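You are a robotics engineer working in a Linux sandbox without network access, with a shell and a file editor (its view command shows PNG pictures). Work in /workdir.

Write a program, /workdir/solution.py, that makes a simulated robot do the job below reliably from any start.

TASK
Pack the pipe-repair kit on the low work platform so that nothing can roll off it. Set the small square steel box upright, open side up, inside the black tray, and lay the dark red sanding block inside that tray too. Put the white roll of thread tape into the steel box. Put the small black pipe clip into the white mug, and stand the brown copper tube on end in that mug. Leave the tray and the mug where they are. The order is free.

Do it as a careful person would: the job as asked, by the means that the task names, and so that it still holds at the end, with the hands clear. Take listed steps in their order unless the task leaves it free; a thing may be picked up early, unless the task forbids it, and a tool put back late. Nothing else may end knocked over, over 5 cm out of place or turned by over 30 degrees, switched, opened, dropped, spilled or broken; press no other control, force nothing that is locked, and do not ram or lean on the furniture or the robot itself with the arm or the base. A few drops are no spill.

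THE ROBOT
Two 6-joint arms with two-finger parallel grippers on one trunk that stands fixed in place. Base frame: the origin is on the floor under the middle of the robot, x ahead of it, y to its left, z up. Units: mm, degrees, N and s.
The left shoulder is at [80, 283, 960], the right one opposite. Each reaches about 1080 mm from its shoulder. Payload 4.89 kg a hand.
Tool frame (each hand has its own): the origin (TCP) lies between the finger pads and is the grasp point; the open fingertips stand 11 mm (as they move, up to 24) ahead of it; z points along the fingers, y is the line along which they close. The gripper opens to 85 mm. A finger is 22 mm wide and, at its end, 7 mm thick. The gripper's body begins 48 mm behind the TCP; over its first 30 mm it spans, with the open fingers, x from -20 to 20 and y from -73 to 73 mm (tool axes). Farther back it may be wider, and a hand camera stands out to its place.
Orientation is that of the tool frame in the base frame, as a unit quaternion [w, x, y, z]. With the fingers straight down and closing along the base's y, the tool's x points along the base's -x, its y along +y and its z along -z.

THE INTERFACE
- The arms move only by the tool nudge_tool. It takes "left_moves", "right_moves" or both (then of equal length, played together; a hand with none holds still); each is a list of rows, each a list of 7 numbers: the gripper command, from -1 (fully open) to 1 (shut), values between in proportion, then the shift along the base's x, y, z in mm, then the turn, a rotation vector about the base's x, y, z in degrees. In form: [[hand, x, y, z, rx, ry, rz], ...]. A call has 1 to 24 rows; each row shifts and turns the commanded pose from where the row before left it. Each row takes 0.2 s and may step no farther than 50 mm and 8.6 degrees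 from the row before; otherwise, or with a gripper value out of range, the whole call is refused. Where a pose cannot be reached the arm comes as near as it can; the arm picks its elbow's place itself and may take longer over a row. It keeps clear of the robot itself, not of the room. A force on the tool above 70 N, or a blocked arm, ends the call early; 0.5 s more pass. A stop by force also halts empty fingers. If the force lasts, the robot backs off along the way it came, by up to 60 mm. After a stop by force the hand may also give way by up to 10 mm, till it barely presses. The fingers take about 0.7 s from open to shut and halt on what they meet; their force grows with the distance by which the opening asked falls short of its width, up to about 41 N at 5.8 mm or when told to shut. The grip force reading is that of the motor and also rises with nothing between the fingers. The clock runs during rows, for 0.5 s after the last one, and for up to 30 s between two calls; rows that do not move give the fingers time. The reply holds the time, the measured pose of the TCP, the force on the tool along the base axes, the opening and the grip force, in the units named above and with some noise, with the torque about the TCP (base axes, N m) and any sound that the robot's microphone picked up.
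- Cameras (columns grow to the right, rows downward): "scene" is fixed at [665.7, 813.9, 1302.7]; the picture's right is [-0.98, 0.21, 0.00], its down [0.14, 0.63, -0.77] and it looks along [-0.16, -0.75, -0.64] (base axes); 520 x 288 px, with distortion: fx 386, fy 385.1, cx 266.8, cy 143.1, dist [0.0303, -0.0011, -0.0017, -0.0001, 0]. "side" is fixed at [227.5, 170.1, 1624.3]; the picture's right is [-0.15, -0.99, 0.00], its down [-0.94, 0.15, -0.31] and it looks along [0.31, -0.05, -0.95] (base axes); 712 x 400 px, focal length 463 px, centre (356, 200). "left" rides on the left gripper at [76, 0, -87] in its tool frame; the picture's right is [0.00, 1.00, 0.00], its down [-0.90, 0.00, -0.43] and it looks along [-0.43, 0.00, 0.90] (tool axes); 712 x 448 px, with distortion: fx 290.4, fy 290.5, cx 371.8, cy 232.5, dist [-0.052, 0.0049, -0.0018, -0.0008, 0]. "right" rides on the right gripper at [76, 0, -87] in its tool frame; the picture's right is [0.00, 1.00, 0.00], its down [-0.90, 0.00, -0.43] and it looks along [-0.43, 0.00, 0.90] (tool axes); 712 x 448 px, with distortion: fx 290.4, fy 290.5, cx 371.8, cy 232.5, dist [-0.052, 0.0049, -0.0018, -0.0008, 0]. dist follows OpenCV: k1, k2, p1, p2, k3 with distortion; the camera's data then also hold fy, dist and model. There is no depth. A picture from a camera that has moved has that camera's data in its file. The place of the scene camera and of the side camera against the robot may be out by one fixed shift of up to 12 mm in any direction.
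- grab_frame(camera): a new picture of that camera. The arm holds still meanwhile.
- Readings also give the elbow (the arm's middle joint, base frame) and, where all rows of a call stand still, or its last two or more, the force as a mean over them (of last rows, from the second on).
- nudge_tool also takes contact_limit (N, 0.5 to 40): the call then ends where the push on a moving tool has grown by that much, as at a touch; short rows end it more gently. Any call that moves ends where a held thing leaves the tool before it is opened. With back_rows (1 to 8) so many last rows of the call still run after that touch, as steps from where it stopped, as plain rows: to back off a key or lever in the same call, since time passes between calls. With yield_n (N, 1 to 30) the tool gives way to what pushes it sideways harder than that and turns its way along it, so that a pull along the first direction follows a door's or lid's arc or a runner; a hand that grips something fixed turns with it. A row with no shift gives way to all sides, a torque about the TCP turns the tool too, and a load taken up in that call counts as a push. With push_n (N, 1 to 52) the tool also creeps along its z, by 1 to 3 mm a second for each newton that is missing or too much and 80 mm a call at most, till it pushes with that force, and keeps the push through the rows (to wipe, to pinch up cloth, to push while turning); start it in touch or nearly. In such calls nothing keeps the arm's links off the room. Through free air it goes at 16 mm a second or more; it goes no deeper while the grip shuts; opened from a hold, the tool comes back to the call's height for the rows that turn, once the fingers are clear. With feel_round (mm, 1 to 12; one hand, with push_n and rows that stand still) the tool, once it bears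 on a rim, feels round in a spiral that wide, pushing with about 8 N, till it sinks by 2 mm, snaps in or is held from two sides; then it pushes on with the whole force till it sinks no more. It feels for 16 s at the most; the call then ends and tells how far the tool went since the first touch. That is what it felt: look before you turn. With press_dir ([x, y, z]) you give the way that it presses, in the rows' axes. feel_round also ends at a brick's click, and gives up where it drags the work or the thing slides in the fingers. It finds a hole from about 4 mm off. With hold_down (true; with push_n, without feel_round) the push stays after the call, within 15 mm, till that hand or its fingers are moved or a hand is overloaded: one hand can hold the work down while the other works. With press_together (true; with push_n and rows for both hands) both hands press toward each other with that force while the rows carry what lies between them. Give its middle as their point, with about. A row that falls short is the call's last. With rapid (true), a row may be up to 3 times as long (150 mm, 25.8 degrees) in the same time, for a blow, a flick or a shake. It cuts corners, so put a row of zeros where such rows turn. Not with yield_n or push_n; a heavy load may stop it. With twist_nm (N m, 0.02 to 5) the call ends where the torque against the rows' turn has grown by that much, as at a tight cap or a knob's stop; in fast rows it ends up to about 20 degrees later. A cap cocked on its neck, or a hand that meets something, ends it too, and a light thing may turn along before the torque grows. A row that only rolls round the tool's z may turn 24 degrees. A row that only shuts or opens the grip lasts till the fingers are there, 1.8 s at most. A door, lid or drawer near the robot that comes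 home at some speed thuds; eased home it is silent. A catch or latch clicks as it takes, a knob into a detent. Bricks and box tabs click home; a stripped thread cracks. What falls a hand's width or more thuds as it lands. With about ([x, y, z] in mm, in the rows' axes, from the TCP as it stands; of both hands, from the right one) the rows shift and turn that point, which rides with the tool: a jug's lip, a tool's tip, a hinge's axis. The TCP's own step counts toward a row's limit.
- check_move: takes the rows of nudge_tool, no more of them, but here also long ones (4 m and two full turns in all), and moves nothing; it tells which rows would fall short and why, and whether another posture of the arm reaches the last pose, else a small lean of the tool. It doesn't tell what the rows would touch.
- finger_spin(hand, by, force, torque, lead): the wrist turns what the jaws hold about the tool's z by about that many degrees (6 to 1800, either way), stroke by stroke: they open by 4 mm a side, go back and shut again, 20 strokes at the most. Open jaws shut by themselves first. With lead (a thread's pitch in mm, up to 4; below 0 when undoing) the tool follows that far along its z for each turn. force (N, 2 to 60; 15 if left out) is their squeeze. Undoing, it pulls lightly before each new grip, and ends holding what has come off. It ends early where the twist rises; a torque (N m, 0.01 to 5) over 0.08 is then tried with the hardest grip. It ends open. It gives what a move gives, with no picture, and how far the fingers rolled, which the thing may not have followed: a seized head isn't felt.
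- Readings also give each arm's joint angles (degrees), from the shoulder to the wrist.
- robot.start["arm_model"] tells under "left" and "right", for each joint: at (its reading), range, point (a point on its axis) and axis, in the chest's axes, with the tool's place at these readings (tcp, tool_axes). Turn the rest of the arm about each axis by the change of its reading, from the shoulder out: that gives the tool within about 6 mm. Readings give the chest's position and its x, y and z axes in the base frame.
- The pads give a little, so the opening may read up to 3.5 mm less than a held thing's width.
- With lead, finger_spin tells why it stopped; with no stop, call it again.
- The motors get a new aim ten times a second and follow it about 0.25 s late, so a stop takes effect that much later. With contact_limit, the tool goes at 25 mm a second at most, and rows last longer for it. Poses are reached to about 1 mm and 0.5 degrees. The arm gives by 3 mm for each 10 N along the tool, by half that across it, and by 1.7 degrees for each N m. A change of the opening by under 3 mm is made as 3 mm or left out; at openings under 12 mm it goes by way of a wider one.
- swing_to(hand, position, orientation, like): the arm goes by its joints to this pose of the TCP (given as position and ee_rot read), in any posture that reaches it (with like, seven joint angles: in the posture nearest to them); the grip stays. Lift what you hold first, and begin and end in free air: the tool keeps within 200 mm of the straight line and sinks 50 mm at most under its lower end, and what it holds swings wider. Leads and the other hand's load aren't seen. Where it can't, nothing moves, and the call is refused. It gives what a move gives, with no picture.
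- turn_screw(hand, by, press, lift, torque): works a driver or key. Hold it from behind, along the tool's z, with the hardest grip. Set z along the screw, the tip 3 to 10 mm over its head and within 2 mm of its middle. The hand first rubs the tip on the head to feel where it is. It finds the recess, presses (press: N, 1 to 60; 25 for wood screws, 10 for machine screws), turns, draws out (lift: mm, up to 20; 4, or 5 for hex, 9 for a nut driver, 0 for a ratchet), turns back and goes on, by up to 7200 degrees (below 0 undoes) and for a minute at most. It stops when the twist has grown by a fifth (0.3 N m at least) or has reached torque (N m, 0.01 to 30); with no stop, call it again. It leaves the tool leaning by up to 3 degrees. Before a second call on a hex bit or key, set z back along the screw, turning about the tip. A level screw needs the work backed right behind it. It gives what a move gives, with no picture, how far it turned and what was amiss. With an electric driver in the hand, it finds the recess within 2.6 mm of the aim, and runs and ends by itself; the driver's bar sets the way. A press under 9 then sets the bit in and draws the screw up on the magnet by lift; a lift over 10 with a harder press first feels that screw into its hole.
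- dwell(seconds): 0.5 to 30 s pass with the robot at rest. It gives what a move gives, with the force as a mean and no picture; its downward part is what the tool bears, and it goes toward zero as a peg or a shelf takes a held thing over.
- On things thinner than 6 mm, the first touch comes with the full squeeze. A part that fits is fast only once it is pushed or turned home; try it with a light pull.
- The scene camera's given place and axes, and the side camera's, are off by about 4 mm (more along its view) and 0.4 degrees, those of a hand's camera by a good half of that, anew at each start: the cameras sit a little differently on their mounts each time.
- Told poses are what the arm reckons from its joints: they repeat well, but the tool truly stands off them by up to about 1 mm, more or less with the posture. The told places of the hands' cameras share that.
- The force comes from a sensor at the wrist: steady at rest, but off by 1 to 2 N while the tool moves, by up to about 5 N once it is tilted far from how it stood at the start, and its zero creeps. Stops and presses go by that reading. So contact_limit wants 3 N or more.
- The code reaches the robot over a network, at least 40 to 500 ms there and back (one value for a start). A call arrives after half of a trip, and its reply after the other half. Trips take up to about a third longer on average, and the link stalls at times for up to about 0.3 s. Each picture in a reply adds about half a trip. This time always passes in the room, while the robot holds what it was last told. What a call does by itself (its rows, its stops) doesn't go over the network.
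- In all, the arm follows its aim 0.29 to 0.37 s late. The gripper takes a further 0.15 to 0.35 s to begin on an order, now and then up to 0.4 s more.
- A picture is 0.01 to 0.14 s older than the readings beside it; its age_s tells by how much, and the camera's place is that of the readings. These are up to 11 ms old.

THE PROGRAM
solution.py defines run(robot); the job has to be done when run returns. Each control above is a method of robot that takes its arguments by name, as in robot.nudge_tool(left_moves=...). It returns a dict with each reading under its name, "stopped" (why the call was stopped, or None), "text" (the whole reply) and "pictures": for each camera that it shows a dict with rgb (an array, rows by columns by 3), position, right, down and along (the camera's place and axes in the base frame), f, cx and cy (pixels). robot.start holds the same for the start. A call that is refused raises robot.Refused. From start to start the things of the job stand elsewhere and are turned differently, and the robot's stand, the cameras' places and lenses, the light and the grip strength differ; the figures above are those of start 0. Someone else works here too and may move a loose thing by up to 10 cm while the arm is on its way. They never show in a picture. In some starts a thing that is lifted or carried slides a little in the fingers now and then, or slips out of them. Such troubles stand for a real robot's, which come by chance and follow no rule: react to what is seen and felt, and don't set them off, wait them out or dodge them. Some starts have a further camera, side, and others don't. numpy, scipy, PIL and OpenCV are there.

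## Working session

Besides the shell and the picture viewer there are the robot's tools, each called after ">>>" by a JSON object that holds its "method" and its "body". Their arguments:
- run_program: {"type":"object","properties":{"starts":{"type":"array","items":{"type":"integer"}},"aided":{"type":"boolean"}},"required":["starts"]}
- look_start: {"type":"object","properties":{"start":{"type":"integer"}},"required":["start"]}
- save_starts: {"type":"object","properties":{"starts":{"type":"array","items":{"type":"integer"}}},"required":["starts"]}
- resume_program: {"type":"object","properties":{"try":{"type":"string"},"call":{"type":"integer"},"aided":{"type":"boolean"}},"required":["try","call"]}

Start 0 reads:
clock: 0.0
left_position: [553.7, 355.0, 950.2]
left_ee_rot: [0.0, 0.0, 1.0, 0.0]
left_ft_force: [0.0, 0.0, 0.0]
left_wrist_torque: [0.0, 0.0, 0.0]
left_finger_gap: 85.2
left_grip_force: 0.1
left_joint angles: [-8.1, 5.0, 0.0, 114.1, 119.1, 90.0, -8.1]
left_elbow: [98.1, 417.9, 1382.9]
right_position: [544.8, -131.6, 970.7]
right_ee_rot: [0.0, 0.0, 1.0, 0.0]
right_ft_force: [0.0, 0.0, 0.0]
right_wrist_torque: [0.0, 0.0, 0.0]
right_finger_gap: 85.2
right_grip_force: 0.1
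right_joint angles: [17.0, 12.4, 0.0, 102.1, 114.5, 90.0, 17.0]
right_elbow: [145.0, -386.9, 1375.0]
chest position: [-0.1, 0.1, 960.1]
chest axes: [[1.0, 0.0, 0.0], [0.0, 1.0, 0.0], [0.0, 0.0, 1.0]]
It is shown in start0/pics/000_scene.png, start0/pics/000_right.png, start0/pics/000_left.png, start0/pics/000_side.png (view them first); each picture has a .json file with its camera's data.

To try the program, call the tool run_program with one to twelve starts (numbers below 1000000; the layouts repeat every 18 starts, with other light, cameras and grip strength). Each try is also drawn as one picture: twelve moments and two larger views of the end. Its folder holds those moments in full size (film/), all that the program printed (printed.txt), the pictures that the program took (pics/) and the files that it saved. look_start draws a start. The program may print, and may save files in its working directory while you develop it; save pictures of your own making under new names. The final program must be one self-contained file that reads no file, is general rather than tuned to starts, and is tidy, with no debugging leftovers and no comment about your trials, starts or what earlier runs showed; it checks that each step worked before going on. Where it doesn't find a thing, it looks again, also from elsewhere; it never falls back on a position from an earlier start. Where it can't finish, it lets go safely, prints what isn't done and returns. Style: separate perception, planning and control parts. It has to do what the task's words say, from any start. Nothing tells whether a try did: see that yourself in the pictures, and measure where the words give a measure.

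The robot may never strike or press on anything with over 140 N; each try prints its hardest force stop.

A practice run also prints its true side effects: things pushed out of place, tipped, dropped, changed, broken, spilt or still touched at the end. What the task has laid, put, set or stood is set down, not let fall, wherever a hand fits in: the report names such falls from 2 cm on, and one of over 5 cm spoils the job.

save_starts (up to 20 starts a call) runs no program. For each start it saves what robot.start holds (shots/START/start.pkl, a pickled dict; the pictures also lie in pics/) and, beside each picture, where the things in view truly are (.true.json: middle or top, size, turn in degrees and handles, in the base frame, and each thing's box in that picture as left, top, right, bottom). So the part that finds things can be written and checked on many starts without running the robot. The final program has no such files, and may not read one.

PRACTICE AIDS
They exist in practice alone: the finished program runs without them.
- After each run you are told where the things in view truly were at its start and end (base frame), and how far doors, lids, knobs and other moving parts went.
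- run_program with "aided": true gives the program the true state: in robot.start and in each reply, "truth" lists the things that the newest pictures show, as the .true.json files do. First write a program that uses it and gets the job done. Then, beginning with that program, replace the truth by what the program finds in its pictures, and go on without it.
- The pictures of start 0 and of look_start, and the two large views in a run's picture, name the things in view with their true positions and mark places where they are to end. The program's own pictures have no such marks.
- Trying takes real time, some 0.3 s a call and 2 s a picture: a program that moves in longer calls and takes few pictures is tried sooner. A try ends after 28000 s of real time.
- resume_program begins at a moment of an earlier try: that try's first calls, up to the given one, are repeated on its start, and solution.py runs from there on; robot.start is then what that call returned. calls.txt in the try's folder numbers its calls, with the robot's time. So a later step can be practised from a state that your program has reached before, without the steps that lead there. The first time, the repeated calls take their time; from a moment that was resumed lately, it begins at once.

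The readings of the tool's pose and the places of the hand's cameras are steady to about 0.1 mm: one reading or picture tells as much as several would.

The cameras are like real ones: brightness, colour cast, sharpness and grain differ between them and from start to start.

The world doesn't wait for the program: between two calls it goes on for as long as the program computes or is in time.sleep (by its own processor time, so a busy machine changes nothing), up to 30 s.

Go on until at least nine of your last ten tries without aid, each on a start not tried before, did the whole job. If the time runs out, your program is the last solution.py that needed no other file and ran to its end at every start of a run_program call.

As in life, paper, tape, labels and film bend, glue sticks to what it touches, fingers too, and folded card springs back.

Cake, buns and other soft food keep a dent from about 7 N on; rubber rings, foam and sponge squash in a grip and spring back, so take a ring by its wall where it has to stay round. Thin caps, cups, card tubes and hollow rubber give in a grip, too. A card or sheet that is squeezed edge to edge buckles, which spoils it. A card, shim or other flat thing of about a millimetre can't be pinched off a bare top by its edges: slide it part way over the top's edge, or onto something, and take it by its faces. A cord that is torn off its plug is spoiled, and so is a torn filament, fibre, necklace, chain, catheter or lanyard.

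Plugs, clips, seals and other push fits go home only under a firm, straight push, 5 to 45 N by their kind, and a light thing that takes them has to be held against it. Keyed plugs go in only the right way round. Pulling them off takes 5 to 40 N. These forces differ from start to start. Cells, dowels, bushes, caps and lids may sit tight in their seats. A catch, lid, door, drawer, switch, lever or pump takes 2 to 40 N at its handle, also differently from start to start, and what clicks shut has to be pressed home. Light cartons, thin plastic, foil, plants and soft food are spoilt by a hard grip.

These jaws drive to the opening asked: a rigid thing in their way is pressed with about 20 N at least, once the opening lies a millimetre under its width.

```bash
cd /workdir && ls -laR . | head -50 && cat start0/pics/*.json && nproc && free -g && python3 -c "import cv2, numpy, scipy; print(cv2.__version__, numpy.__version__, scipy.__version__)"; python3 --version; pip list 2>/dev/null
```

```text
.:
total 16
drwxr-xr-x  4 agent agent 4096 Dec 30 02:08 .
drwxr-xr-x 22 root  root  4096 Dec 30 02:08 ..
drwxr-xr-x  2 agent agent 4096 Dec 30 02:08 pics
drwxr-xr-x  3 agent agent 4096 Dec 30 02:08 start0

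./pics:
total 8
drwxr-xr-x 2 agent agent 4096 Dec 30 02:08 .
drwxr-xr-x 4 agent agent 4096 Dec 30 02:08 ..

./start0:
total 12
drwxr-xr-x 3 agent agent 4096 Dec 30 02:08 .
drwxr-xr-x 4 agent agent 4096 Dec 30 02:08 ..
drwxr-xr-x 2 agent agent 4096 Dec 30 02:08 pics

./start0/pics:
total 1800
drwxr-xr-x 2 agent agent   4096 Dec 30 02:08 .
drwxr-xr-x 3 agent agent   4096 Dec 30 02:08 ..
-rw-r--r-- 1 agent agent    273 Jan  1  1970 000_left.json
-rw-r--r-- 1 agent agent 497348 Jan  1  1970 000_left.png
-rw-r--r-- 1 agent agent    274 Jan  1  1970 000_right.json
-rw-r--r-- 1 agent agent 518711 Jan  1  1970 000_right.png
-rw-r--r-- 1 agent agent    276 Jan  1  1970 000_scene.json
-rw-r--r-- 1 agent agent 261317 Jan  1  1970 000_scene.png
-rw-r--r-- 1 agent agent    196 Jan  1  1970 000_side.json
-rw-r--r-- 1 agent agent 535522 Jan  1  1970 000_side.png
{"position": [477.5, 354.6, 1038.3], "right": [0.0006, 1.0, -0.001], "down": [0.9027, -0.0001, 0.4303], "along": [0.4303, -0.0011, -0.9027], "f": 290.4, "cx": 371.8, "cy": 232.5, "fy": 290.5, "dist": [-0.052, 0.0049, -0.0018, -0.0008, 0], "model": "radial", "age_s": 0.038}{"position": [469.9, -131.4, 1056.5], "right": [0.0004, 1.0, 0.0001], "down": [0.9022, -0.0005, 0.4312], "along": [0.4312, -0.0001, -0.9022], "f": 290.4, "cx": 371.8, "cy": 232.5, "fy": 290.5, "dist": [-0.052, 0.0049, -0.0018, -0.0008, 0], "model": "radial", "age_s": 0.048}{"position": [665.7, 813.9, 1302.7], "right": [-0.9769, 0.2136, 0.0], "down": [0.1375, 0.6286, -0.7655], "along": [-0.1635, -0.7478, -0.6434], "f": 386.0, "cx": 266.8, "cy": 143.1, "fy": 385.1, "dist": [0.0303, -0.0011, -0.0017, -0.0001, 0], "model": "radial", "age_s": 0.025}{"position": [227.5, 170.1, 1624.3], "right": [-0.155, -0.9879, 0.0], "down": [-0.9391, 0.1474, -0.3105], "along": [0.3067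, -0.0481, -0.9506], "f": 462.7, "cx": 356.0, "cy": 200.0, "age_s": 0.039}2
               total        used        free      shared  buff/cache   available
Mem:               3           0           3           0           0           3
Swap:              0           0           0
4.12.0 2.3.5 1.16.1
Python 3.13.15
```

View /workdir/start0/pics/000_scene.png

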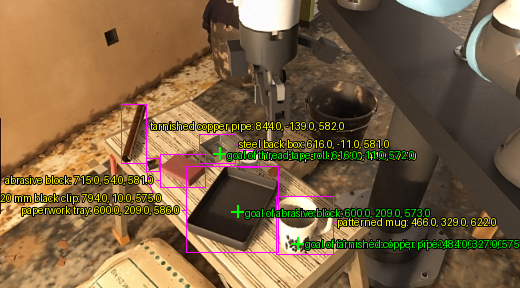

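View /workdir/start0/pics/000_right.png

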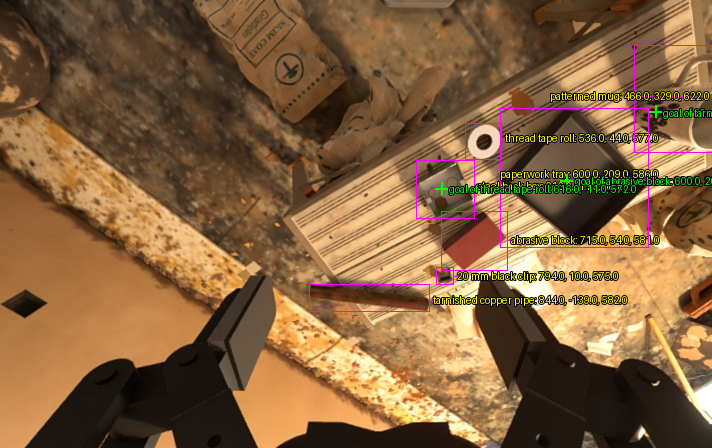

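View /workdir/start0/pics/000_left.png

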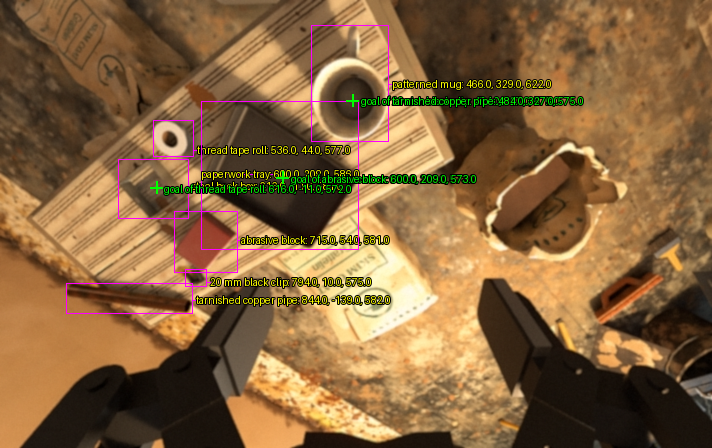

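View /workdir/start0/pics/000_side.png

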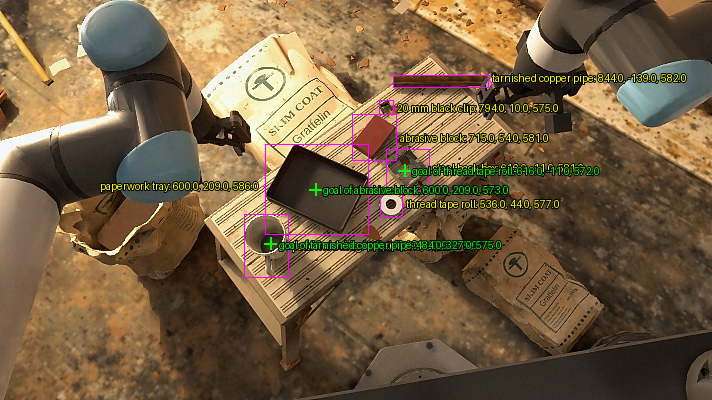

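>>> {"method": "save_starts", "body": {"starts": [0,1,2,3,4,5,6,7,8,9,10,11,12,13,14,15,16,17]}}

```text
shots/0: start.pkl, pics/000_scene.true.json, pics/000_right.true.json, pics/000_left.true.json, pics/000_side.true.json
shots/1: start.pkl, pics/000_scene.true.json, pics/000_right.true.json, pics/000_left.true.json, pics/000_side.true.json
shots/2: start.pkl, pics/000_scene.true.json, pics/000_right.true.json, pics/000_left.true.json, pics/000_side.true.json
shots/3: start.pkl, pics/000_scene.true.json, pics/000_right.true.json, pics/000_left.true.json, pics/000_side.true.json
shots/4: start.pkl, pics/000_scene.true.json, pics/000_right.true.json, pics/000_left.true.json, pics/000_side.true.json
shots/5: start.pkl, pics/000_scene.true.json, pics/000_right.true.json, pics/000_left.true.json, pics/000_side.true.json
shots/6: start.pkl, pics/000_scene.true.json, pics/000_right.true.json, pics/000_left.true.json, pics/000_side.true.json
shots/7: start.pkl, pics/000_scene.true.json, pics/000_right.true.json, pics/000_left.true.json, pics/000_side.true.json
shots/8: start.pkl, pics/000_scene.true.json, pics/000_right.true.json, pics/000_left.true.json, pics/000_side.true.json
shots/9: start.pkl, pics/000_scene.true.json, pics/000_right.true.json, pics/000_left.true.json, pics/000_side.true.json
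shots/10: start.pkl, pics/000_scene.true.json, pics/000_right.true.json, pics/000_left.true.json, pics/000_side.true.json
shots/11: start.pkl, pics/000_scene.true.json, pics/000_right.true.json, pics/000_left.true.json, pics/000_side.true.json
shots/12: start.pkl, pics/000_scene.true.json, pics/000_right.true.json, pics/000_left.true.json, pics/000_side.true.json
shots/13: start.pkl, pics/000_scene.true.json, pics/000_right.true.json, pics/000_left.true.json, pics/000_side.true.json
shots/14: start.pkl, pics/000_scene.true.json, pics/000_right.true.json, pics/000_left.true.json, pics/000_side.true.json
shots/15: start.pkl, pics/000_scene.true.json, pics/000_right.true.json, pics/000_left.true.json, pics/000_side.true.json
shots/16: start.pkl, pics/000_scene.true.json, pics/000_right.true.json, pics/000_left.true.json, pics/000_side.true.json
shots/17: start.pkl, pics/000_scene.true.json, pics/000_right.true.json, pics/000_left.true.json, pics/000_side.true.json
```

```bash
cd /workdir && ls shots/0 shots/0/pics && cat shots/0/pics/000_left.true.json && python3 -c "
import pickle,pprint
d=pickle.load(open('shots/0/start.pkl','rb'))
for k,v in d.items():
    if k=='pictures':
        for c,p in v.items(): print(c,{a:(b.shape if a=='rgb' else b) for a,b in p.items()})
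    else: print(k,':',v)
"
```

```text
shots/0:
pics
start.pkl

shots/0/pics:
000_left.json
000_left.png
000_left.true.json
000_right.json
000_right.png
000_right.true.json
000_scene.json
000_scene.png
000_scene.true.json
000_side.json
000_side.png
000_side.true.json
{"time_s": 0.0, "things": [{"name": "steel back box", "centre": [616.0, -11.0, 581.0], "size": [72.0, 72.0, 25.0], "yaw": 120.0, "tilt": 0, "foot_top_z": [569.0, 594.0], "box": [118, 159, 188, 218]}, {"name": "tray", "top": [600.0, 209.0, 573.0], "size": [194.0, 144.0], "yaw": 55.0}, {"name": "abrasive block", "centre": [715.0, 54.0, 581.0], "size": [100.0, 65.0, 25.0], "yaw": -45.0, "tilt": 0, "foot_top_z": [569.0, 594.0], "box": [174, 211, 237, 272]}, {"name": "thread tape roll", "centre": [536.0, 44.0, 577.0], "size": [52.0, 52.0, 16.0], "yaw": -65.0, "tilt": 0, "foot_top_z": [569.0, 585.0], "box": [153, 120, 193, 156]}, {"name": "steel back box", "top": [616.0, -11.0, 572.0], "size": [62.0, 62.0], "yaw": 120.0}, {"name": "20 mm black clip", "centre": [794.0, 10.0, 575.0], "size": [28.0, 26.0, 12.0], "yaw": 106.0, "tilt": 0, "foot_top_z": [569.0, 581.0], "box": [185, 269, 206, 286]}, {"name": "site mug", "top": [484.0, 327.0, 575.0], "size": [44.0, 44.0], "yaw": 176.0}, {"name": "tarnished copper pipe", "centre": [844.0, -139.0, 582.0], "size": [240.0, 28.0, 27.0], "yaw": -98.0, "tilt": 0, "foot_top_z": [569.0, 595.0], "box": [66, 283, 192, 313]}, {"name": "patterned mug", "centre": [466.0, 329.0, 622.0], "size": [125.0, 86.0, 105.0], "yaw": 176.0, "tilt": 0, "foot_top_z": [569.0, 674.0], "handles": [[411.0, 332.0, 629.0]], "box": [311, 25, 388, 141]}, {"name": "paperwork tray", "centre": [600.0, 209.0, 586.0], "size": [200.0, 150.0, 35.0], "yaw": 55.0, "tilt": 0, "foot_top_z": [569.0, 604.0], "box": [201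, 101, 358, 249]}]}stopped : None
text : clock: 0.0
left_position: [553.7, 355.0, 950.2]
left_ee_rot: [0.0, 0.0, 1.0, 0.0]
left_ft_force: [0.0, 0.0, 0.0]
left_wrist_torque: [0.0, 0.0, 0.0]
left_finger_gap: 85.2
left_grip_force: 0.1
left_joint angles: [-8.1, 5.0, 0.0, 114.1, 119.1, 90.0, -8.1]
left_elbow: [98.1, 417.9, 1382.9]
right_position: [544.8, -131.6, 970.7]
right_ee_rot: [0.0, 0.0, 1.0, 0.0]
right_ft_force: [0.0, 0.0, 0.0]
right_wrist_torque: [0.0, 0.0, 0.0]
right_finger_gap: 85.2
right_grip_force: 0.1
right_joint angles: [17.0, 12.4, 0.0, 102.1, 114.5, 90.0, 17.0]
right_elbow: [145.0, -386.9, 1375.0]
chest position: [-0.1, 0.1, 960.1]
chest axes: [[1.0, 0.0, 0.0], [0.0, 1.0, 0.0], [0.0, 0.0, 1.0]]
clock : 0.0
left_position : [553.7, 355.0, 950.2]
left_ee_rot : [0.0, 0.0, 1.0, 0.0]
left_ft_force : [0.0, 0.0, 0.0]
left_wrist_torque : [0.0, 0.0, 0.0]
left_finger_gap : 85.2
left_grip_force : 0.1
left_joint angles : [-8.1, 5.0, 0.0, 114.1, 119.1, 90.0, -8.1]
left_elbow : [98.1, 417.9, 1382.9]
right_position : [544.8, -131.6, 970.7]
right_ee_rot : [0.0, 0.0, 1.0, 0.0]
right_ft_force : [0.0, 0.0, 0.0]
right_wrist_torque : [0.0, 0.0, 0.0]
right_finger_gap : 85.2
right_grip_force : 0.1
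right_joint angles : [17.0, 12.4, 0.0, 102.1, 114.5, 90.0, 17.0]
right_elbow : [145.0, -386.9, 1375.0]
chest position : [-0.1, 0.1, 960.1]
chest axes : [[1.0, 0.0, 0.0], [0.0, 1.0, 0.0], [0.0, 0.0, 1.0]]
scene {'position': array([ 665.7,  813.9, 1302.7]), 'right': array([-0.9769,  0.2136,  0.    ]), 'down': array([ 0.1375,  0.6286, -0.7655]), 'along': array([-0.1635, -0.7478, -0.6434]), 'f': 386.0, 'cx': 266.8, 'cy': 143.1, 'fy': 385.1, 'dist': array([ 0.0303, -0.0011, -0.0017, -0.0001,  0.    ]), 'model': 'radial', 'age_s': 0.025, 'rgb': (288, 520, 3)}
right {'position': array([ 469.9, -131.4, 1056.5]), 'right': array([4.e-04, 1.e+00, 1.e-04]), 'down': array([ 9.022e-01, -5.000e-04,  4.312e-01]), 'along': array([ 4.312e-01, -1.000e-04, -9.022e-01]), 'f': 290.4, 'cx': 371.8, 'cy': 232.5, 'fy': 290.5, 'dist': array([-0.052 ,  0.0049, -0.0018, -0.0008,  0.    ]), 'model': 'radial', 'age_s': 0.048, 'rgb': (448, 712, 3)}
left {'position': array([ 477.5,  354.6, 1038.3]), 'right': array([ 6.e-04,  1.e+00, -1.e-03]), 'down': array([ 9.027e-01, -1.000e-04,  4.303e-01]), 'along': array([ 0.4303, -0.0011, -0.9027]), 'f': 290.4, 'cx': 371.8, 'cy': 232.5, 'fy': 290.5, 'dist': array([-0.052 ,  0.0049, -0.0018, -0.0008,  0.    ]), 'model': 'radial', 'age_s': 0.038, 'rgb': (448, 712, 3)}
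side {'position': array([ 227.5,  170.1, 1624.3]), 'right': array([-0.155 , -0.9879,  0.    ]), 'down': array([-0.9391,  0.1474, -0.3105]), 'along': array([ 0.3067, -0.0481, -0.9506]), 'f': 462.7, 'cx': 356.0, 'cy': 200.0, 'age_s': 0.039, 'rgb': (400, 712, 3)}
arm_model : {'left': {'at': [-8.13, 5.02, 0.0, 114.14, 119.12, 89.97, -8.14], 'range': [[-170.0, 170.0], [-95.0, 112.0], [0.0, 0.0], [2.0, 164.0], [-66.0, 273.0], [-170.0, 170.0], [-175.0, 175.0]], 'point': [[60.0, 420.0, 0.0], [79.5, 283.4, 0.0], [79.5, 283.4, 0.0], [97.8, 418.3, 423.4], [436.7, 466.8, 232.4], [454.6, 341.0, 232.4], [553.6, 355.1, 132.3]], 'axis': [[0.0, 0.0, -1.0], [-0.1415, 0.9899, 0.0], [0.0, 0.0, 0.0], [-0.1415, 0.9899, 0.0], [0.1415, -0.9899, 0.0], [0.9899, 0.1415, -0.0007], [0.0006, 0.0007, 1.0]], 'slides': [False, False, False, False, False, False, False], 'tcp': [553.5, 355.0, -9.7], 'tool_axes': [[-1.0, 0.0001, 0.0006], [0.0001, 1.0, -0.0007], [-0.0006, -0.0007, -1.0]]}, 'right': {'at': [16.98, 12.37, 0.0, 102.12, 114.52, 89.98, 16.98], 'range': [[-170.0, 170.0], [-95.0, 112.0], [0.0, 0.0], [2.0, 164.0], [-66.0, 273.0], [-170.0, 170.0], [-175.0, 175.0]], 'point': [[60.0, -420.0, 0.0], [19.7, -288.0, 0.0], [19.7, -288.0, 0.0], [145.0, -386.7, 415.1], [486.2, -282.5, 252.6], [449.1, -161.1, 252.6], [544.8, -131.8, 152.7]], 'axis': [[0.0, 0.0, 1.0], [-0.2921, 0.9564, 0.0], [0.0, 0.0, 0.0], [-0.2921, 0.9564, 0.0], [0.2921, -0.9564, 0.0], [-0.9564, -0.2921, -0.0005], [0.0004, 0.0004, -1.0]], 'slides': [False, False, False, False, False, False, False], 'tcp': [544.8, -131.7, 10.6], 'tool_axes': [[-1.0, -0.0002, -0.0004], [-0.0002, 1.0, 0.0004], [0.0004, 0.0004, -1.0]]}}
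```

```bash
cd /workdir && cat > util.py <<'EOF'
import pickle, json, glob, os, numpy as np, cv2
def load(s):
    return pickle.load(open(f'shots/{s}/start.pkl','rb'))
def truth(s):
    T={}
    for f in sorted(glob.glob(f'shots/{s}/pics/*.true.json')):
        for t in json.load(open(f))['things']:
            T[t['name']+('' if 'centre' in t else '_top')]=t
    return T
EOF
python3 -c "
from util import *
for s in range(18):
    d=load(s);T=truth(s)
    print('==',s,list(d['pictures']),d['left_position'],d['right_position'],d['chest position'],d['left_ee_rot'],d['right_ee_rot'], d['pictures']['left']['f'],d['pictures']['left']['rgb'].shape)
    for k,t in sorted(T.items()):
        if 'centre' in t: print('   ',k,t['centre'],t['size'],t['yaw'],t['tilt'],t['foot_top_z'],t.get('handles',''))
"
```

```text
== 0 ['scene', 'right', 'left', 'side'] [553.7, 355.0, 950.2] [544.8, -131.6, 970.7] [-0.1, 0.1, 960.1] [0.0, 0.0, 1.0, 0.0] [0.0, 0.0, 1.0, 0.0] 290.4 (448, 712, 3)
    20 mm black clip [794.0, 10.0, 575.0] [28.0, 26.0, 12.0] 106.0 0 [569.0, 581.0] 
    abrasive block [715.0, 54.0, 581.0] [100.0, 65.0, 25.0] -45.0 0 [569.0, 594.0] 
    paperwork tray [600.0, 209.0, 586.0] [200.0, 150.0, 35.0] 55.0 0 [569.0, 604.0] 
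    patterned mug [466.0, 329.0, 622.0] [125.0, 86.0, 105.0] 176.0 0 [569.0, 674.0] [[411.0, 332.0, 629.0]]
    steel back box [616.0, -11.0, 581.0] [72.0, 72.0, 25.0] 120.0 0 [569.0, 594.0] 
    tarnished copper pipe [844.0, -139.0, 582.0] [240.0, 28.0, 27.0] -98.0 0 [569.0, 595.0] 
    thread tape roll [536.0, 44.0, 577.0] [52.0, 52.0, 16.0] -65.0 0 [569.0, 585.0] 
== 1 ['scene', 'right', 'left', 'side'] [570.1, 203.9, 989.2] [565.2, -228.3, 933.3] [0.1, -0.1, 960.0] [0.0, 0.0, 1.0, 0.0] [-0.001, 0.0, 1.0, 0.001] 290.4 (448, 712, 3)
    20 mm black clip [878.0, -148.0, 575.0] [28.0, 26.0, 12.0] 6.0 0 [569.0, 581.0] 
    abrasive block [806.0, -10.0, 581.0] [100.0, 65.0, 25.0] 41.0 0 [569.0, 594.0] 
    paperwork tray [679.0, 204.0, 586.0] [200.0, 150.0, 35.0] 51.0 0 [568.0, 604.0] 
    patterned mug [487.0, 281.0, 622.0] [125.0, 86.0, 105.0] -103.0 0 [569.0, 674.0] [[475.0, 227.0, 629.0]]
    steel back box [637.0, -54.0, 581.0] [72.0, 72.0, 25.0] 25.0 0 [569.0, 594.0] 
    tarnished copper pipe [812.0, -160.0, 582.0] [240.0, 28.0, 27.0] -45.0 0 [569.0, 595.0] 
    thread tape roll [694.0, -142.0, 577.0] [52.0, 52.0, 16.0] -45.0 0 [569.0, 585.0] 
== 2 ['scene', 'right', 'left', 'side'] [641.5, 258.9, 941.8] [641.1, -234.6, 989.2] [-0.0, -0.0, 959.9] [0.0, 0.0, 1.0, 0.0] [-0.001, 0.0, 1.0, 0.0] 290.4 (448, 712, 3)
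    20 mm black clip [869.0, -36.0, 575.0] [28.0, 26.0, 12.0] 89.0 0 [569.0, 581.0] 
    abrasive block [742.0, 48.0, 581.0] [100.0, 65.0, 25.0] -147.0 0 [569.0, 594.0] 
    paperwork tray [607.0, 143.0, 586.0] [200.0, 150.0, 35.0] -45.0 0 [569.0, 604.0] 
    patterned mug [468.0, 253.0, 622.0] [125.0, 86.0, 105.0] 27.0 0 [569.0, 674.0] [[517.0, 278.0, 629.0]]
    steel back box [630.0, -53.0, 581.0] [72.0, 72.0, 25.0] -45.0 0 [569.0, 594.0] 
    tarnished copper pipe [800.0, -200.0, 582.0] [240.0, 28.0, 27.0] -38.0 0 [569.0, 596.0] 
    thread tape roll [882.0, -119.0, 577.0] [52.0, 52.0, 16.0] -12.0 0 [569.0, 585.0] 
== 3 ['scene', 'right', 'left', 'side'] [680.0, 260.6, 926.5] [566.6, -186.3, 902.7] [0.1, -0.2, 960.2] [-0.001, -0.001, 1.0, 0.0] [-0.001, -0.001, 1.0, 0.0] 290.4 (448, 712, 3)
    20 mm black clip [922.0, -134.0, 575.0] [28.0, 26.0, 12.0] 62.0 0 [569.0, 581.0] 
    abrasive block [813.0, -78.0, 581.0] [100.0, 65.0, 25.0] 41.0 0 [569.0, 594.0] 
    paperwork tray [651.0, 201.0, 586.0] [200.0, 150.0, 35.0] 112.0 0 [569.0, 604.0] 
    patterned mug [461.0, 290.0, 622.0] [125.0, 86.0, 105.0] -113.0 0 [569.0, 674.0] [[440.0, 239.0, 629.0]]
    steel back box [776.0, 68.0, 581.0] [72.0, 72.0, 25.0] -122.0 0 [569.0, 594.0] 
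    tarnished copper pipe [800.0, -184.0, 582.0] [240.0, 28.0, 27.0] -45.0 0 [569.0, 595.0] 
    thread tape roll [694.0, -142.0, 577.0] [52.0, 52.0, 16.0] -45.0 0 [569.0, 585.0] 
== 4 ['scene', 'right', 'left', 'side'] [573.0, 207.0, 917.0] [690.0, -368.1, 896.9] [0.1, -0.0, 959.9] [0.0, -0.001, 1.0, 0.0] [0.0, -0.001, 1.0, 0.0] 290.4 (448, 712, 3)
    20 mm black clip [819.0, -199.0, 575.0] [28.0, 26.0, 12.0] -151.0 0 [569.0, 581.0] 
    abrasive block [798.0, -70.0, 581.0] [100.0, 65.0, 25.0] 57.0 0 [569.0, 594.0] 
    paperwork tray [619.0, 104.0, 586.0] [200.0, 150.0, 35.0] 133.0 0 [569.0, 604.0] 
    patterned mug [473.0, 220.0, 622.0] [125.0, 86.0, 105.0] 127.0 0 [569.0, 674.0] [[440.0, 264.0, 629.0]]
    steel back box [536.0, -46.0, 581.0] [72.0, 72.0, 25.0] 136.0 0 [569.0, 594.0] 
    tarnished copper pipe [900.0, -198.0, 582.0] [240.0, 28.0, 27.0] -44.0 0 [569.0, 595.0] 
    thread tape roll [712.0, -13.0, 577.0] [52.0, 52.0, 16.0] -64.0 0 [569.0, 585.0] 
== 5 ['scene', 'right', 'left', 'side'] [603.2, 359.3, 946.3] [538.7, -154.0, 975.2] [0.1, 0.1, 960.0] [0.0, -0.001, 1.0, 0.0] [0.0, 0.0, 1.0, 0.0] 290.4 (448, 712, 3)
    20 mm black clip [842.0, -20.0, 575.0] [28.0, 26.0, 12.0] 178.0 0 [569.0, 581.0] 
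    abrasive block [738.0, -6.0, 581.0] [100.0, 65.0, 25.0] 24.0 0 [569.0, 594.0] 
    paperwork tray [626.0, 153.0, 586.0] [200.0, 150.0, 35.0] -120.0 0 [569.0, 604.0] 
    patterned mug [559.0, 349.0, 621.0] [125.0, 86.0, 105.0] -43.0 0 [569.0, 674.0] [[599.0, 311.0, 629.0]]
    steel back box [623.0, -64.0, 581.0] [72.0, 72.0, 25.0] 126.0 0 [569.0, 594.0] 
    tarnished copper pipe [873.0, -192.0, 582.0] [240.0, 28.0, 27.0] 25.0 0 [569.0, 596.0] 
    thread tape roll [698.0, -117.0, 577.0] [52.0, 52.0, 16.0] -131.0 0 [569.0, 585.0] 
== 6 ['scene', 'right', 'left', 'side'] [717.9, 348.3, 970.1] [730.1, -238.3, 930.9] [-0.1, 0.0, 960.1] [0.0, 0.0, 1.0, 0.0] [0.0, 0.0, 1.0, -0.001] 290.4 (448, 712, 3)
    20 mm black clip [867.0, -125.0, 575.0] [28.0, 26.0, 12.0] -169.0 0 [569.0, 581.0] 
    abrasive block [715.0, 13.0, 581.0] [100.0, 65.0, 25.0] -114.0 0 [569.0, 594.0] 
    paperwork tray [638.0, 178.0, 586.0] [200.0, 150.0, 35.0] 39.0 0 [568.0, 604.0] 
    steel back box [535.0, -36.0, 581.0] [72.0, 72.0, 25.0] 35.0 0 [569.0, 594.0] 
    tarnished copper pipe [763.0, -176.0, 582.0] [240.0, 28.0, 27.0] -43.0 0 [569.0, 595.0] 
    thread tape roll [659.0, -178.0, 577.0] [52.0, 52.0, 16.0] -45.0 0 [569.0, 585.0] 
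== 7 ['scene', 'right', 'left', 'side'] [692.0, 376.5, 965.3] [663.2, -240.7, 890.7] [0.2, -0.0, 960.0] [0.0, 0.0, 1.0, 0.0] [0.0, 0.0, 1.0, 0.0] 290.4 (448, 712, 3)
    20 mm black clip [669.0, -137.0, 575.0] [28.0, 26.0, 12.0] -163.0 0 [569.0, 581.0] 
    abrasive block [757.0, 54.0, 581.0] [100.0, 65.0, 25.0] -159.0 0 [569.0, 594.0] 
    patterned mug [507.0, 286.0, 622.0] [125.0, 86.0, 105.0] 153.0 0 [569.0, 674.0] [[457.0, 310.0, 629.0]]
    steel back box [794.0, -81.0, 581.0] [72.0, 72.0, 25.0] 130.0 0 [569.0, 594.0] 
    tarnished copper pipe [800.0, -184.0, 582.0] [240.0, 28.0, 27.0] -45.0 0 [569.0, 595.0] 
    thread tape roll [871.0, -141.0, 577.0] [52.0, 52.0, 16.0] -125.0 0 [569.0, 585.0] 
== 8 ['scene', 'right', 'left', 'side'] [703.5, 255.6, 979.3] [588.2, -311.2, 987.5] [-0.0, -0.1, 960.0] [0.0, 0.0, 1.0, 0.0] [-0.001, 0.0, 1.0, 0.0] 290.4 (448, 712, 3)
    20 mm black clip [747.0, -271.0, 575.0] [28.0, 26.0, 12.0] -145.0 0 [569.0, 581.0] 
    abrasive block [705.0, -44.0, 581.0] [100.0, 65.0, 25.0] -132.0 0 [569.0, 594.0] 
    paperwork tray [625.0, 167.0, 586.0] [200.0, 150.0, 35.0] 30.0 0 [569.0, 604.0] 
    patterned mug [533.0, 287.0, 621.0] [125.0, 86.0, 105.0] 23.0 0 [569.0, 674.0] [[584.0, 308.0, 628.0]]
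    steel back box [611.0, -117.0, 581.0] [72.0, 72.0, 25.0] 137.0 0 [569.0, 594.0] 
    tarnished copper pipe [851.0, -196.0, 582.0] [240.0, 28.0, 27.0] 89.0 0 [569.0, 595.0] 
    thread tape roll [561.0, 10.0, 577.0] [52.0, 52.0, 16.0] 149.0 0 [569.0, 585.0] 
== 9 ['scene', 'right', 'left', 'side'] [621.5, 289.2, 972.3] [669.8, -213.4, 988.1] [0.1, -0.0, 959.9] [0.0, -0.001, 1.0, 0.0] [0.0, -0.001, 1.0, 0.0] 290.4 (448, 712, 3)
    20 mm black clip [880.0, -28.0, 575.0] [28.0, 26.0, 12.0] 52.0 0 [569.0, 581.0] 
    abrasive block [814.0, 59.0, 581.0] [100.0, 65.0, 25.0] -128.0 0 [569.0, 594.0] 
    paperwork tray [643.0, 179.0, 586.0] [200.0, 150.0, 35.0] -45.0 0 [569.0, 604.0] 
    patterned mug [473.0, 324.0, 622.0] [125.0, 86.0, 105.0] -131.0 0 [569.0, 674.0] [[437.0, 282.0, 629.0]]
    steel back box [665.0, -17.0, 581.0] [72.0, 72.0, 25.0] -45.0 0 [569.0, 594.0] 
    tarnished copper pipe [905.0, -135.0, 582.0] [240.0, 28.0, 27.0] 38.0 0 [569.0, 596.0] 
    thread tape roll [774.0, -70.0, 577.0] [52.0, 52.0, 16.0] -100.0 0 [569.0, 585.0] 
== 10 ['scene', 'right', 'left', 'side'] [584.2, 303.2, 885.9] [609.1, -292.5, 920.4] [-0.1, 0.0, 960.0] [0.0, -0.001, 1.0, 0.0] [-0.001, 0.0, 1.0, 0.0] 290.4 (448, 712, 3)
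    20 mm black clip [830.0, -73.0, 575.0] [28.0, 26.0, 12.0] -155.0 0 [569.0, 581.0] 
    abrasive block [747.0, -10.0, 581.0] [100.0, 65.0, 25.0] 147.0 0 [569.0, 594.0] 
    paperwork tray [673.0, 203.0, 586.0] [200.0, 150.0, 35.0] 29.0 0 [569.0, 604.0] 
    patterned mug [541.0, 316.0, 621.0] [125.0, 86.0, 105.0] 52.0 0 [569.0, 674.0] [[575.0, 359.0, 629.0]]
    steel back box [634.0, -77.0, 581.0] [72.0, 72.0, 25.0] 37.0 0 [569.0, 594.0] 
    tarnished copper pipe [800.0, -184.0, 582.0] [240.0, 28.0, 27.0] -45.0 0 [569.0, 595.0] 
    thread tape roll [875.0, -126.0, 577.0] [52.0, 52.0, 16.0] 35.0 0 [569.0, 585.0] 
== 11 ['scene', 'right', 'left', 'side'] [656.7, 350.7, 916.4] [541.8, -143.4, 911.5] [-0.2, 0.1, 960.0] [0.0, 0.0, 1.0, 0.0] [0.0, 0.0, 1.0, 0.0] 290.4 (448, 712, 3)
    20 mm black clip [953.0, -148.0, 575.0] [28.0, 26.0, 12.0] -18.0 0 [569.0, 581.0] 
    abrasive block [812.0, 57.0, 581.0] [100.0, 65.0, 25.0] 178.0 0 [569.0, 594.0] 
    paperwork tray [710.0, 212.0, 586.0] [200.0, 150.0, 35.0] -114.0 0 [568.0, 604.0] 
    patterned mug [546.0, 329.0, 622.0] [125.0, 86.0, 105.0] 26.0 0 [569.0, 674.0] [[595.0, 354.0, 629.0]]
    steel back box [637.0, -1.0, 581.0] [72.0, 72.0, 25.0] -45.0 0 [569.0, 594.0] 
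    tarnished copper pipe [883.0, -64.0, 582.0] [240.0, 28.0, 27.0] 32.0 0 [568.0, 595.0] 
    thread tape roll [711.0, -47.0, 577.0] [52.0, 52.0, 16.0] -124.0 0 [569.0, 585.0] 
== 12 ['scene', 'right', 'left', 'side'] [583.3, 286.7, 934.0] [608.5, -227.4, 972.3] [0.1, -0.2, 960.0] [0.001, 0.001, 1.0, 0.0] [0.0, 0.0, 1.0, 0.0] 290.4 (448, 712, 3)
    20 mm black clip [871.0, -141.0, 575.0] [28.0, 26.0, 12.0] -107.0 0 [569.0, 581.0] 
    abrasive block [773.0, 36.0, 581.0] [100.0, 65.0, 25.0] -92.0 0 [569.0, 594.0] 
    paperwork tray [664.0, 172.0, 586.0] [200.0, 150.0, 35.0] -45.0 0 [569.0, 604.0] 
    patterned mug [422.0, 264.0, 622.0] [125.0, 86.0, 105.0] -132.0 0 [569.0, 674.0] [[385.0, 223.0, 629.0]]
    steel back box [630.0, -53.0, 581.0] [72.0, 72.0, 25.0] -45.0 0 [569.0, 594.0] 
    tarnished copper pipe [813.0, -44.0, 582.0] [240.0, 28.0, 27.0] 53.0 0 [568.0, 595.0] 
    thread tape roll [694.0, -142.0, 577.0] [52.0, 52.0, 16.0] -45.0 0 [569.0, 585.0] 
== 13 ['scene', 'right', 'left', 'side'] [568.5, 348.7, 932.5] [535.7, -165.5, 967.0] [0.2, -0.1, 960.0] [0.0, 0.0, 1.0, 0.0] [0.0, 0.0, 1.0, 0.0] 290.4 (448, 712, 3)
    20 mm black clip [906.0, -98.0, 575.0] [28.0, 26.0, 12.0] 115.0 0 [569.0, 581.0] 
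    abrasive block [794.0, 52.0, 581.0] [100.0, 65.0, 25.0] 118.0 0 [569.0, 594.0] 
    paperwork tray [607.0, 143.0, 586.0] [200.0, 150.0, 35.0] -45.0 0 [569.0, 604.0] 
    patterned mug [579.0, 366.0, 621.0] [125.0, 86.0, 105.0] -110.0 0 [569.0, 674.0] [[560.0, 314.0, 629.0]]
    steel back box [651.0, -25.0, 581.0] [72.0, 72.0, 25.0] 134.0 0 [569.0, 594.0] 
    tarnished copper pipe [856.0, -167.0, 582.0] [240.0, 28.0, 27.0] 147.0 0 [569.0, 595.0] 
    thread tape roll [694.0, -142.0, 577.0] [52.0, 52.0, 16.0] -45.0 0 [569.0, 585.0] 
== 14 ['scene', 'right', 'left', 'side'] [708.2, 318.9, 899.6] [633.5, -339.6, 945.0] [-0.2, -0.0, 960.0] [0.0, 0.0, 1.0, -0.001] [0.0, 0.0, 1.0, 0.0] 290.4 (448, 712, 3)
    20 mm black clip [827.0, -231.0, 575.0] [28.0, 26.0, 12.0] 89.0 0 [569.0, 581.0] 
    abrasive block [700.0, -65.0, 581.0] [100.0, 65.0, 25.0] -136.0 0 [569.0, 594.0] 
    paperwork tray [668.0, 95.0, 586.0] [200.0, 150.0, 35.0] 48.0 0 [569.0, 604.0] 
    patterned mug [421.0, 194.0, 622.0] [125.0, 86.0, 105.0] -43.0 0 [569.0, 674.0] [[462.0, 156.0, 629.0]]
    steel back box [552.0, -22.0, 581.0] [72.0, 72.0, 25.0] -162.0 0 [569.0, 594.0] 
    tarnished copper pipe [795.0, -275.0, 582.0] [240.0, 28.0, 27.0] -43.0 0 [569.0, 596.0] 
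    thread tape roll [901.0, -256.0, 577.0] [52.0, 52.0, 16.0] 24.0 0 [569.0, 585.0] 
== 15 ['scene', 'right', 'left', 'side'] [603.4, 305.4, 903.8] [661.3, -307.7, 939.3] [-0.2, 0.1, 960.0] [0.0, -0.001, 1.0, 0.0] [0.0, 0.0, 1.0, 0.0] 290.4 (448, 712, 3)
    20 mm black clip [830.0, -120.0, 575.0] [28.0, 26.0, 12.0] 15.0 0 [569.0, 581.0] 
    abrasive block [730.0, 2.0, 581.0] [100.0, 65.0, 25.0] -176.0 0 [569.0, 594.0] 
    paperwork tray [642.0, 203.0, 586.0] [200.0, 150.0, 35.0] 138.0 0 [568.0, 604.0] 
    patterned mug [436.0, 269.0, 622.0] [125.0, 86.0, 105.0] 60.0 0 [569.0, 674.0] [[464.0, 317.0, 629.0]]
    steel back box [525.0, -34.0, 581.0] [72.0, 72.0, 25.0] 143.0 0 [569.0, 594.0] 
    tarnished copper pipe [821.0, -203.0, 582.0] [240.0, 28.0, 27.0] -53.0 0 [569.0, 595.0] 
    thread tape roll [659.0, -178.0, 577.0] [52.0, 52.0, 16.0] -45.0 0 [569.0, 585.0] 
== 16 ['scene', 'right', 'left', 'side'] [639.7, 436.5, 963.8] [611.4, -198.3, 958.9] [-0.0, -0.0, 960.0] [0.0, 0.0, 1.0, 0.0] [0.0, 0.0, 1.0, 0.0] 290.4 (448, 712, 3)
    20 mm black clip [756.0, 26.0, 575.0] [28.0, 26.0, 12.0] 143.0 0 [569.0, 581.0] 
    abrasive block [699.0, 127.0, 581.0] [100.0, 65.0, 25.0] -43.0 0 [569.0, 594.0] 
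    patterned mug [498.0, 361.0, 621.0] [125.0, 86.0, 105.0] 25.0 0 [569.0, 674.0] [[549.0, 384.0, 629.0]]
    steel back box [627.0, -12.0, 581.0] [72.0, 72.0, 25.0] 137.0 0 [569.0, 594.0] 
    tarnished copper pipe [759.0, -121.0, 582.0] [240.0, 28.0, 27.0] -33.0 0 [569.0, 596.0] 
    thread tape roll [849.0, -47.0, 577.0] [52.0, 52.0, 16.0] 40.0 0 [569.0, 585.0] 
== 17 ['scene', 'right', 'left', 'side'] [689.5, 313.7, 941.1] [594.9, -218.7, 966.6] [-0.1, -0.2, 959.9] [0.0, 0.0, 1.0, 0.0] [0.0, 0.0, 1.0, 0.0] 290.4 (448, 712, 3)
    20 mm black clip [812.0, -240.0, 575.0] [28.0, 26.0, 12.0] -149.0 0 [569.0, 581.0] 
    abrasive block [726.0, 16.0, 581.0] [100.0, 65.0, 25.0] -153.0 0 [569.0, 594.0] 
    paperwork tray [607.0, 143.0, 586.0] [200.0, 150.0, 35.0] -45.0 0 [569.0, 604.0] 
    patterned mug [456.0, 297.0, 622.0] [125.0, 86.0, 105.0] -41.0 0 [569.0, 674.0] [[498.0, 260.0, 629.0]]
    steel back box [630.0, -53.0, 581.0] [72.0, 72.0, 25.0] -45.0 0 [569.0, 594.0] 
    tarnished copper pipe [898.0, -88.0, 582.0] [240.0, 28.0, 27.0] 141.0 0 [569.0, 595.0] 
    thread tape roll [733.0, -94.0, 577.0] [52.0, 52.0, 16.0] -35.0 0 [569.0, 585.0] 
```

```bash
cd /workdir && mkdir -p view && python3 -c "
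from util import *
for g in range(3):
    rows=[]
    for s in range(g*6,g*6+6):
        d=load(s)
        ims=[cv2.resize(d['pictures'][c]['rgb'],(534,336),interpolation=cv2.INTER_AREA) for c in ('scene','right','left')]
        r=np.hstack(ims).copy(); cv2.putText(r,str(s),(5,25),0,0.9,(0,255,0),2); rows.append(r)
    cv2.imwrite(f'view/m{g}.jpg',np.vstack(rows)[...,::-1],[1,88])
"
```

```text
(no output)
```

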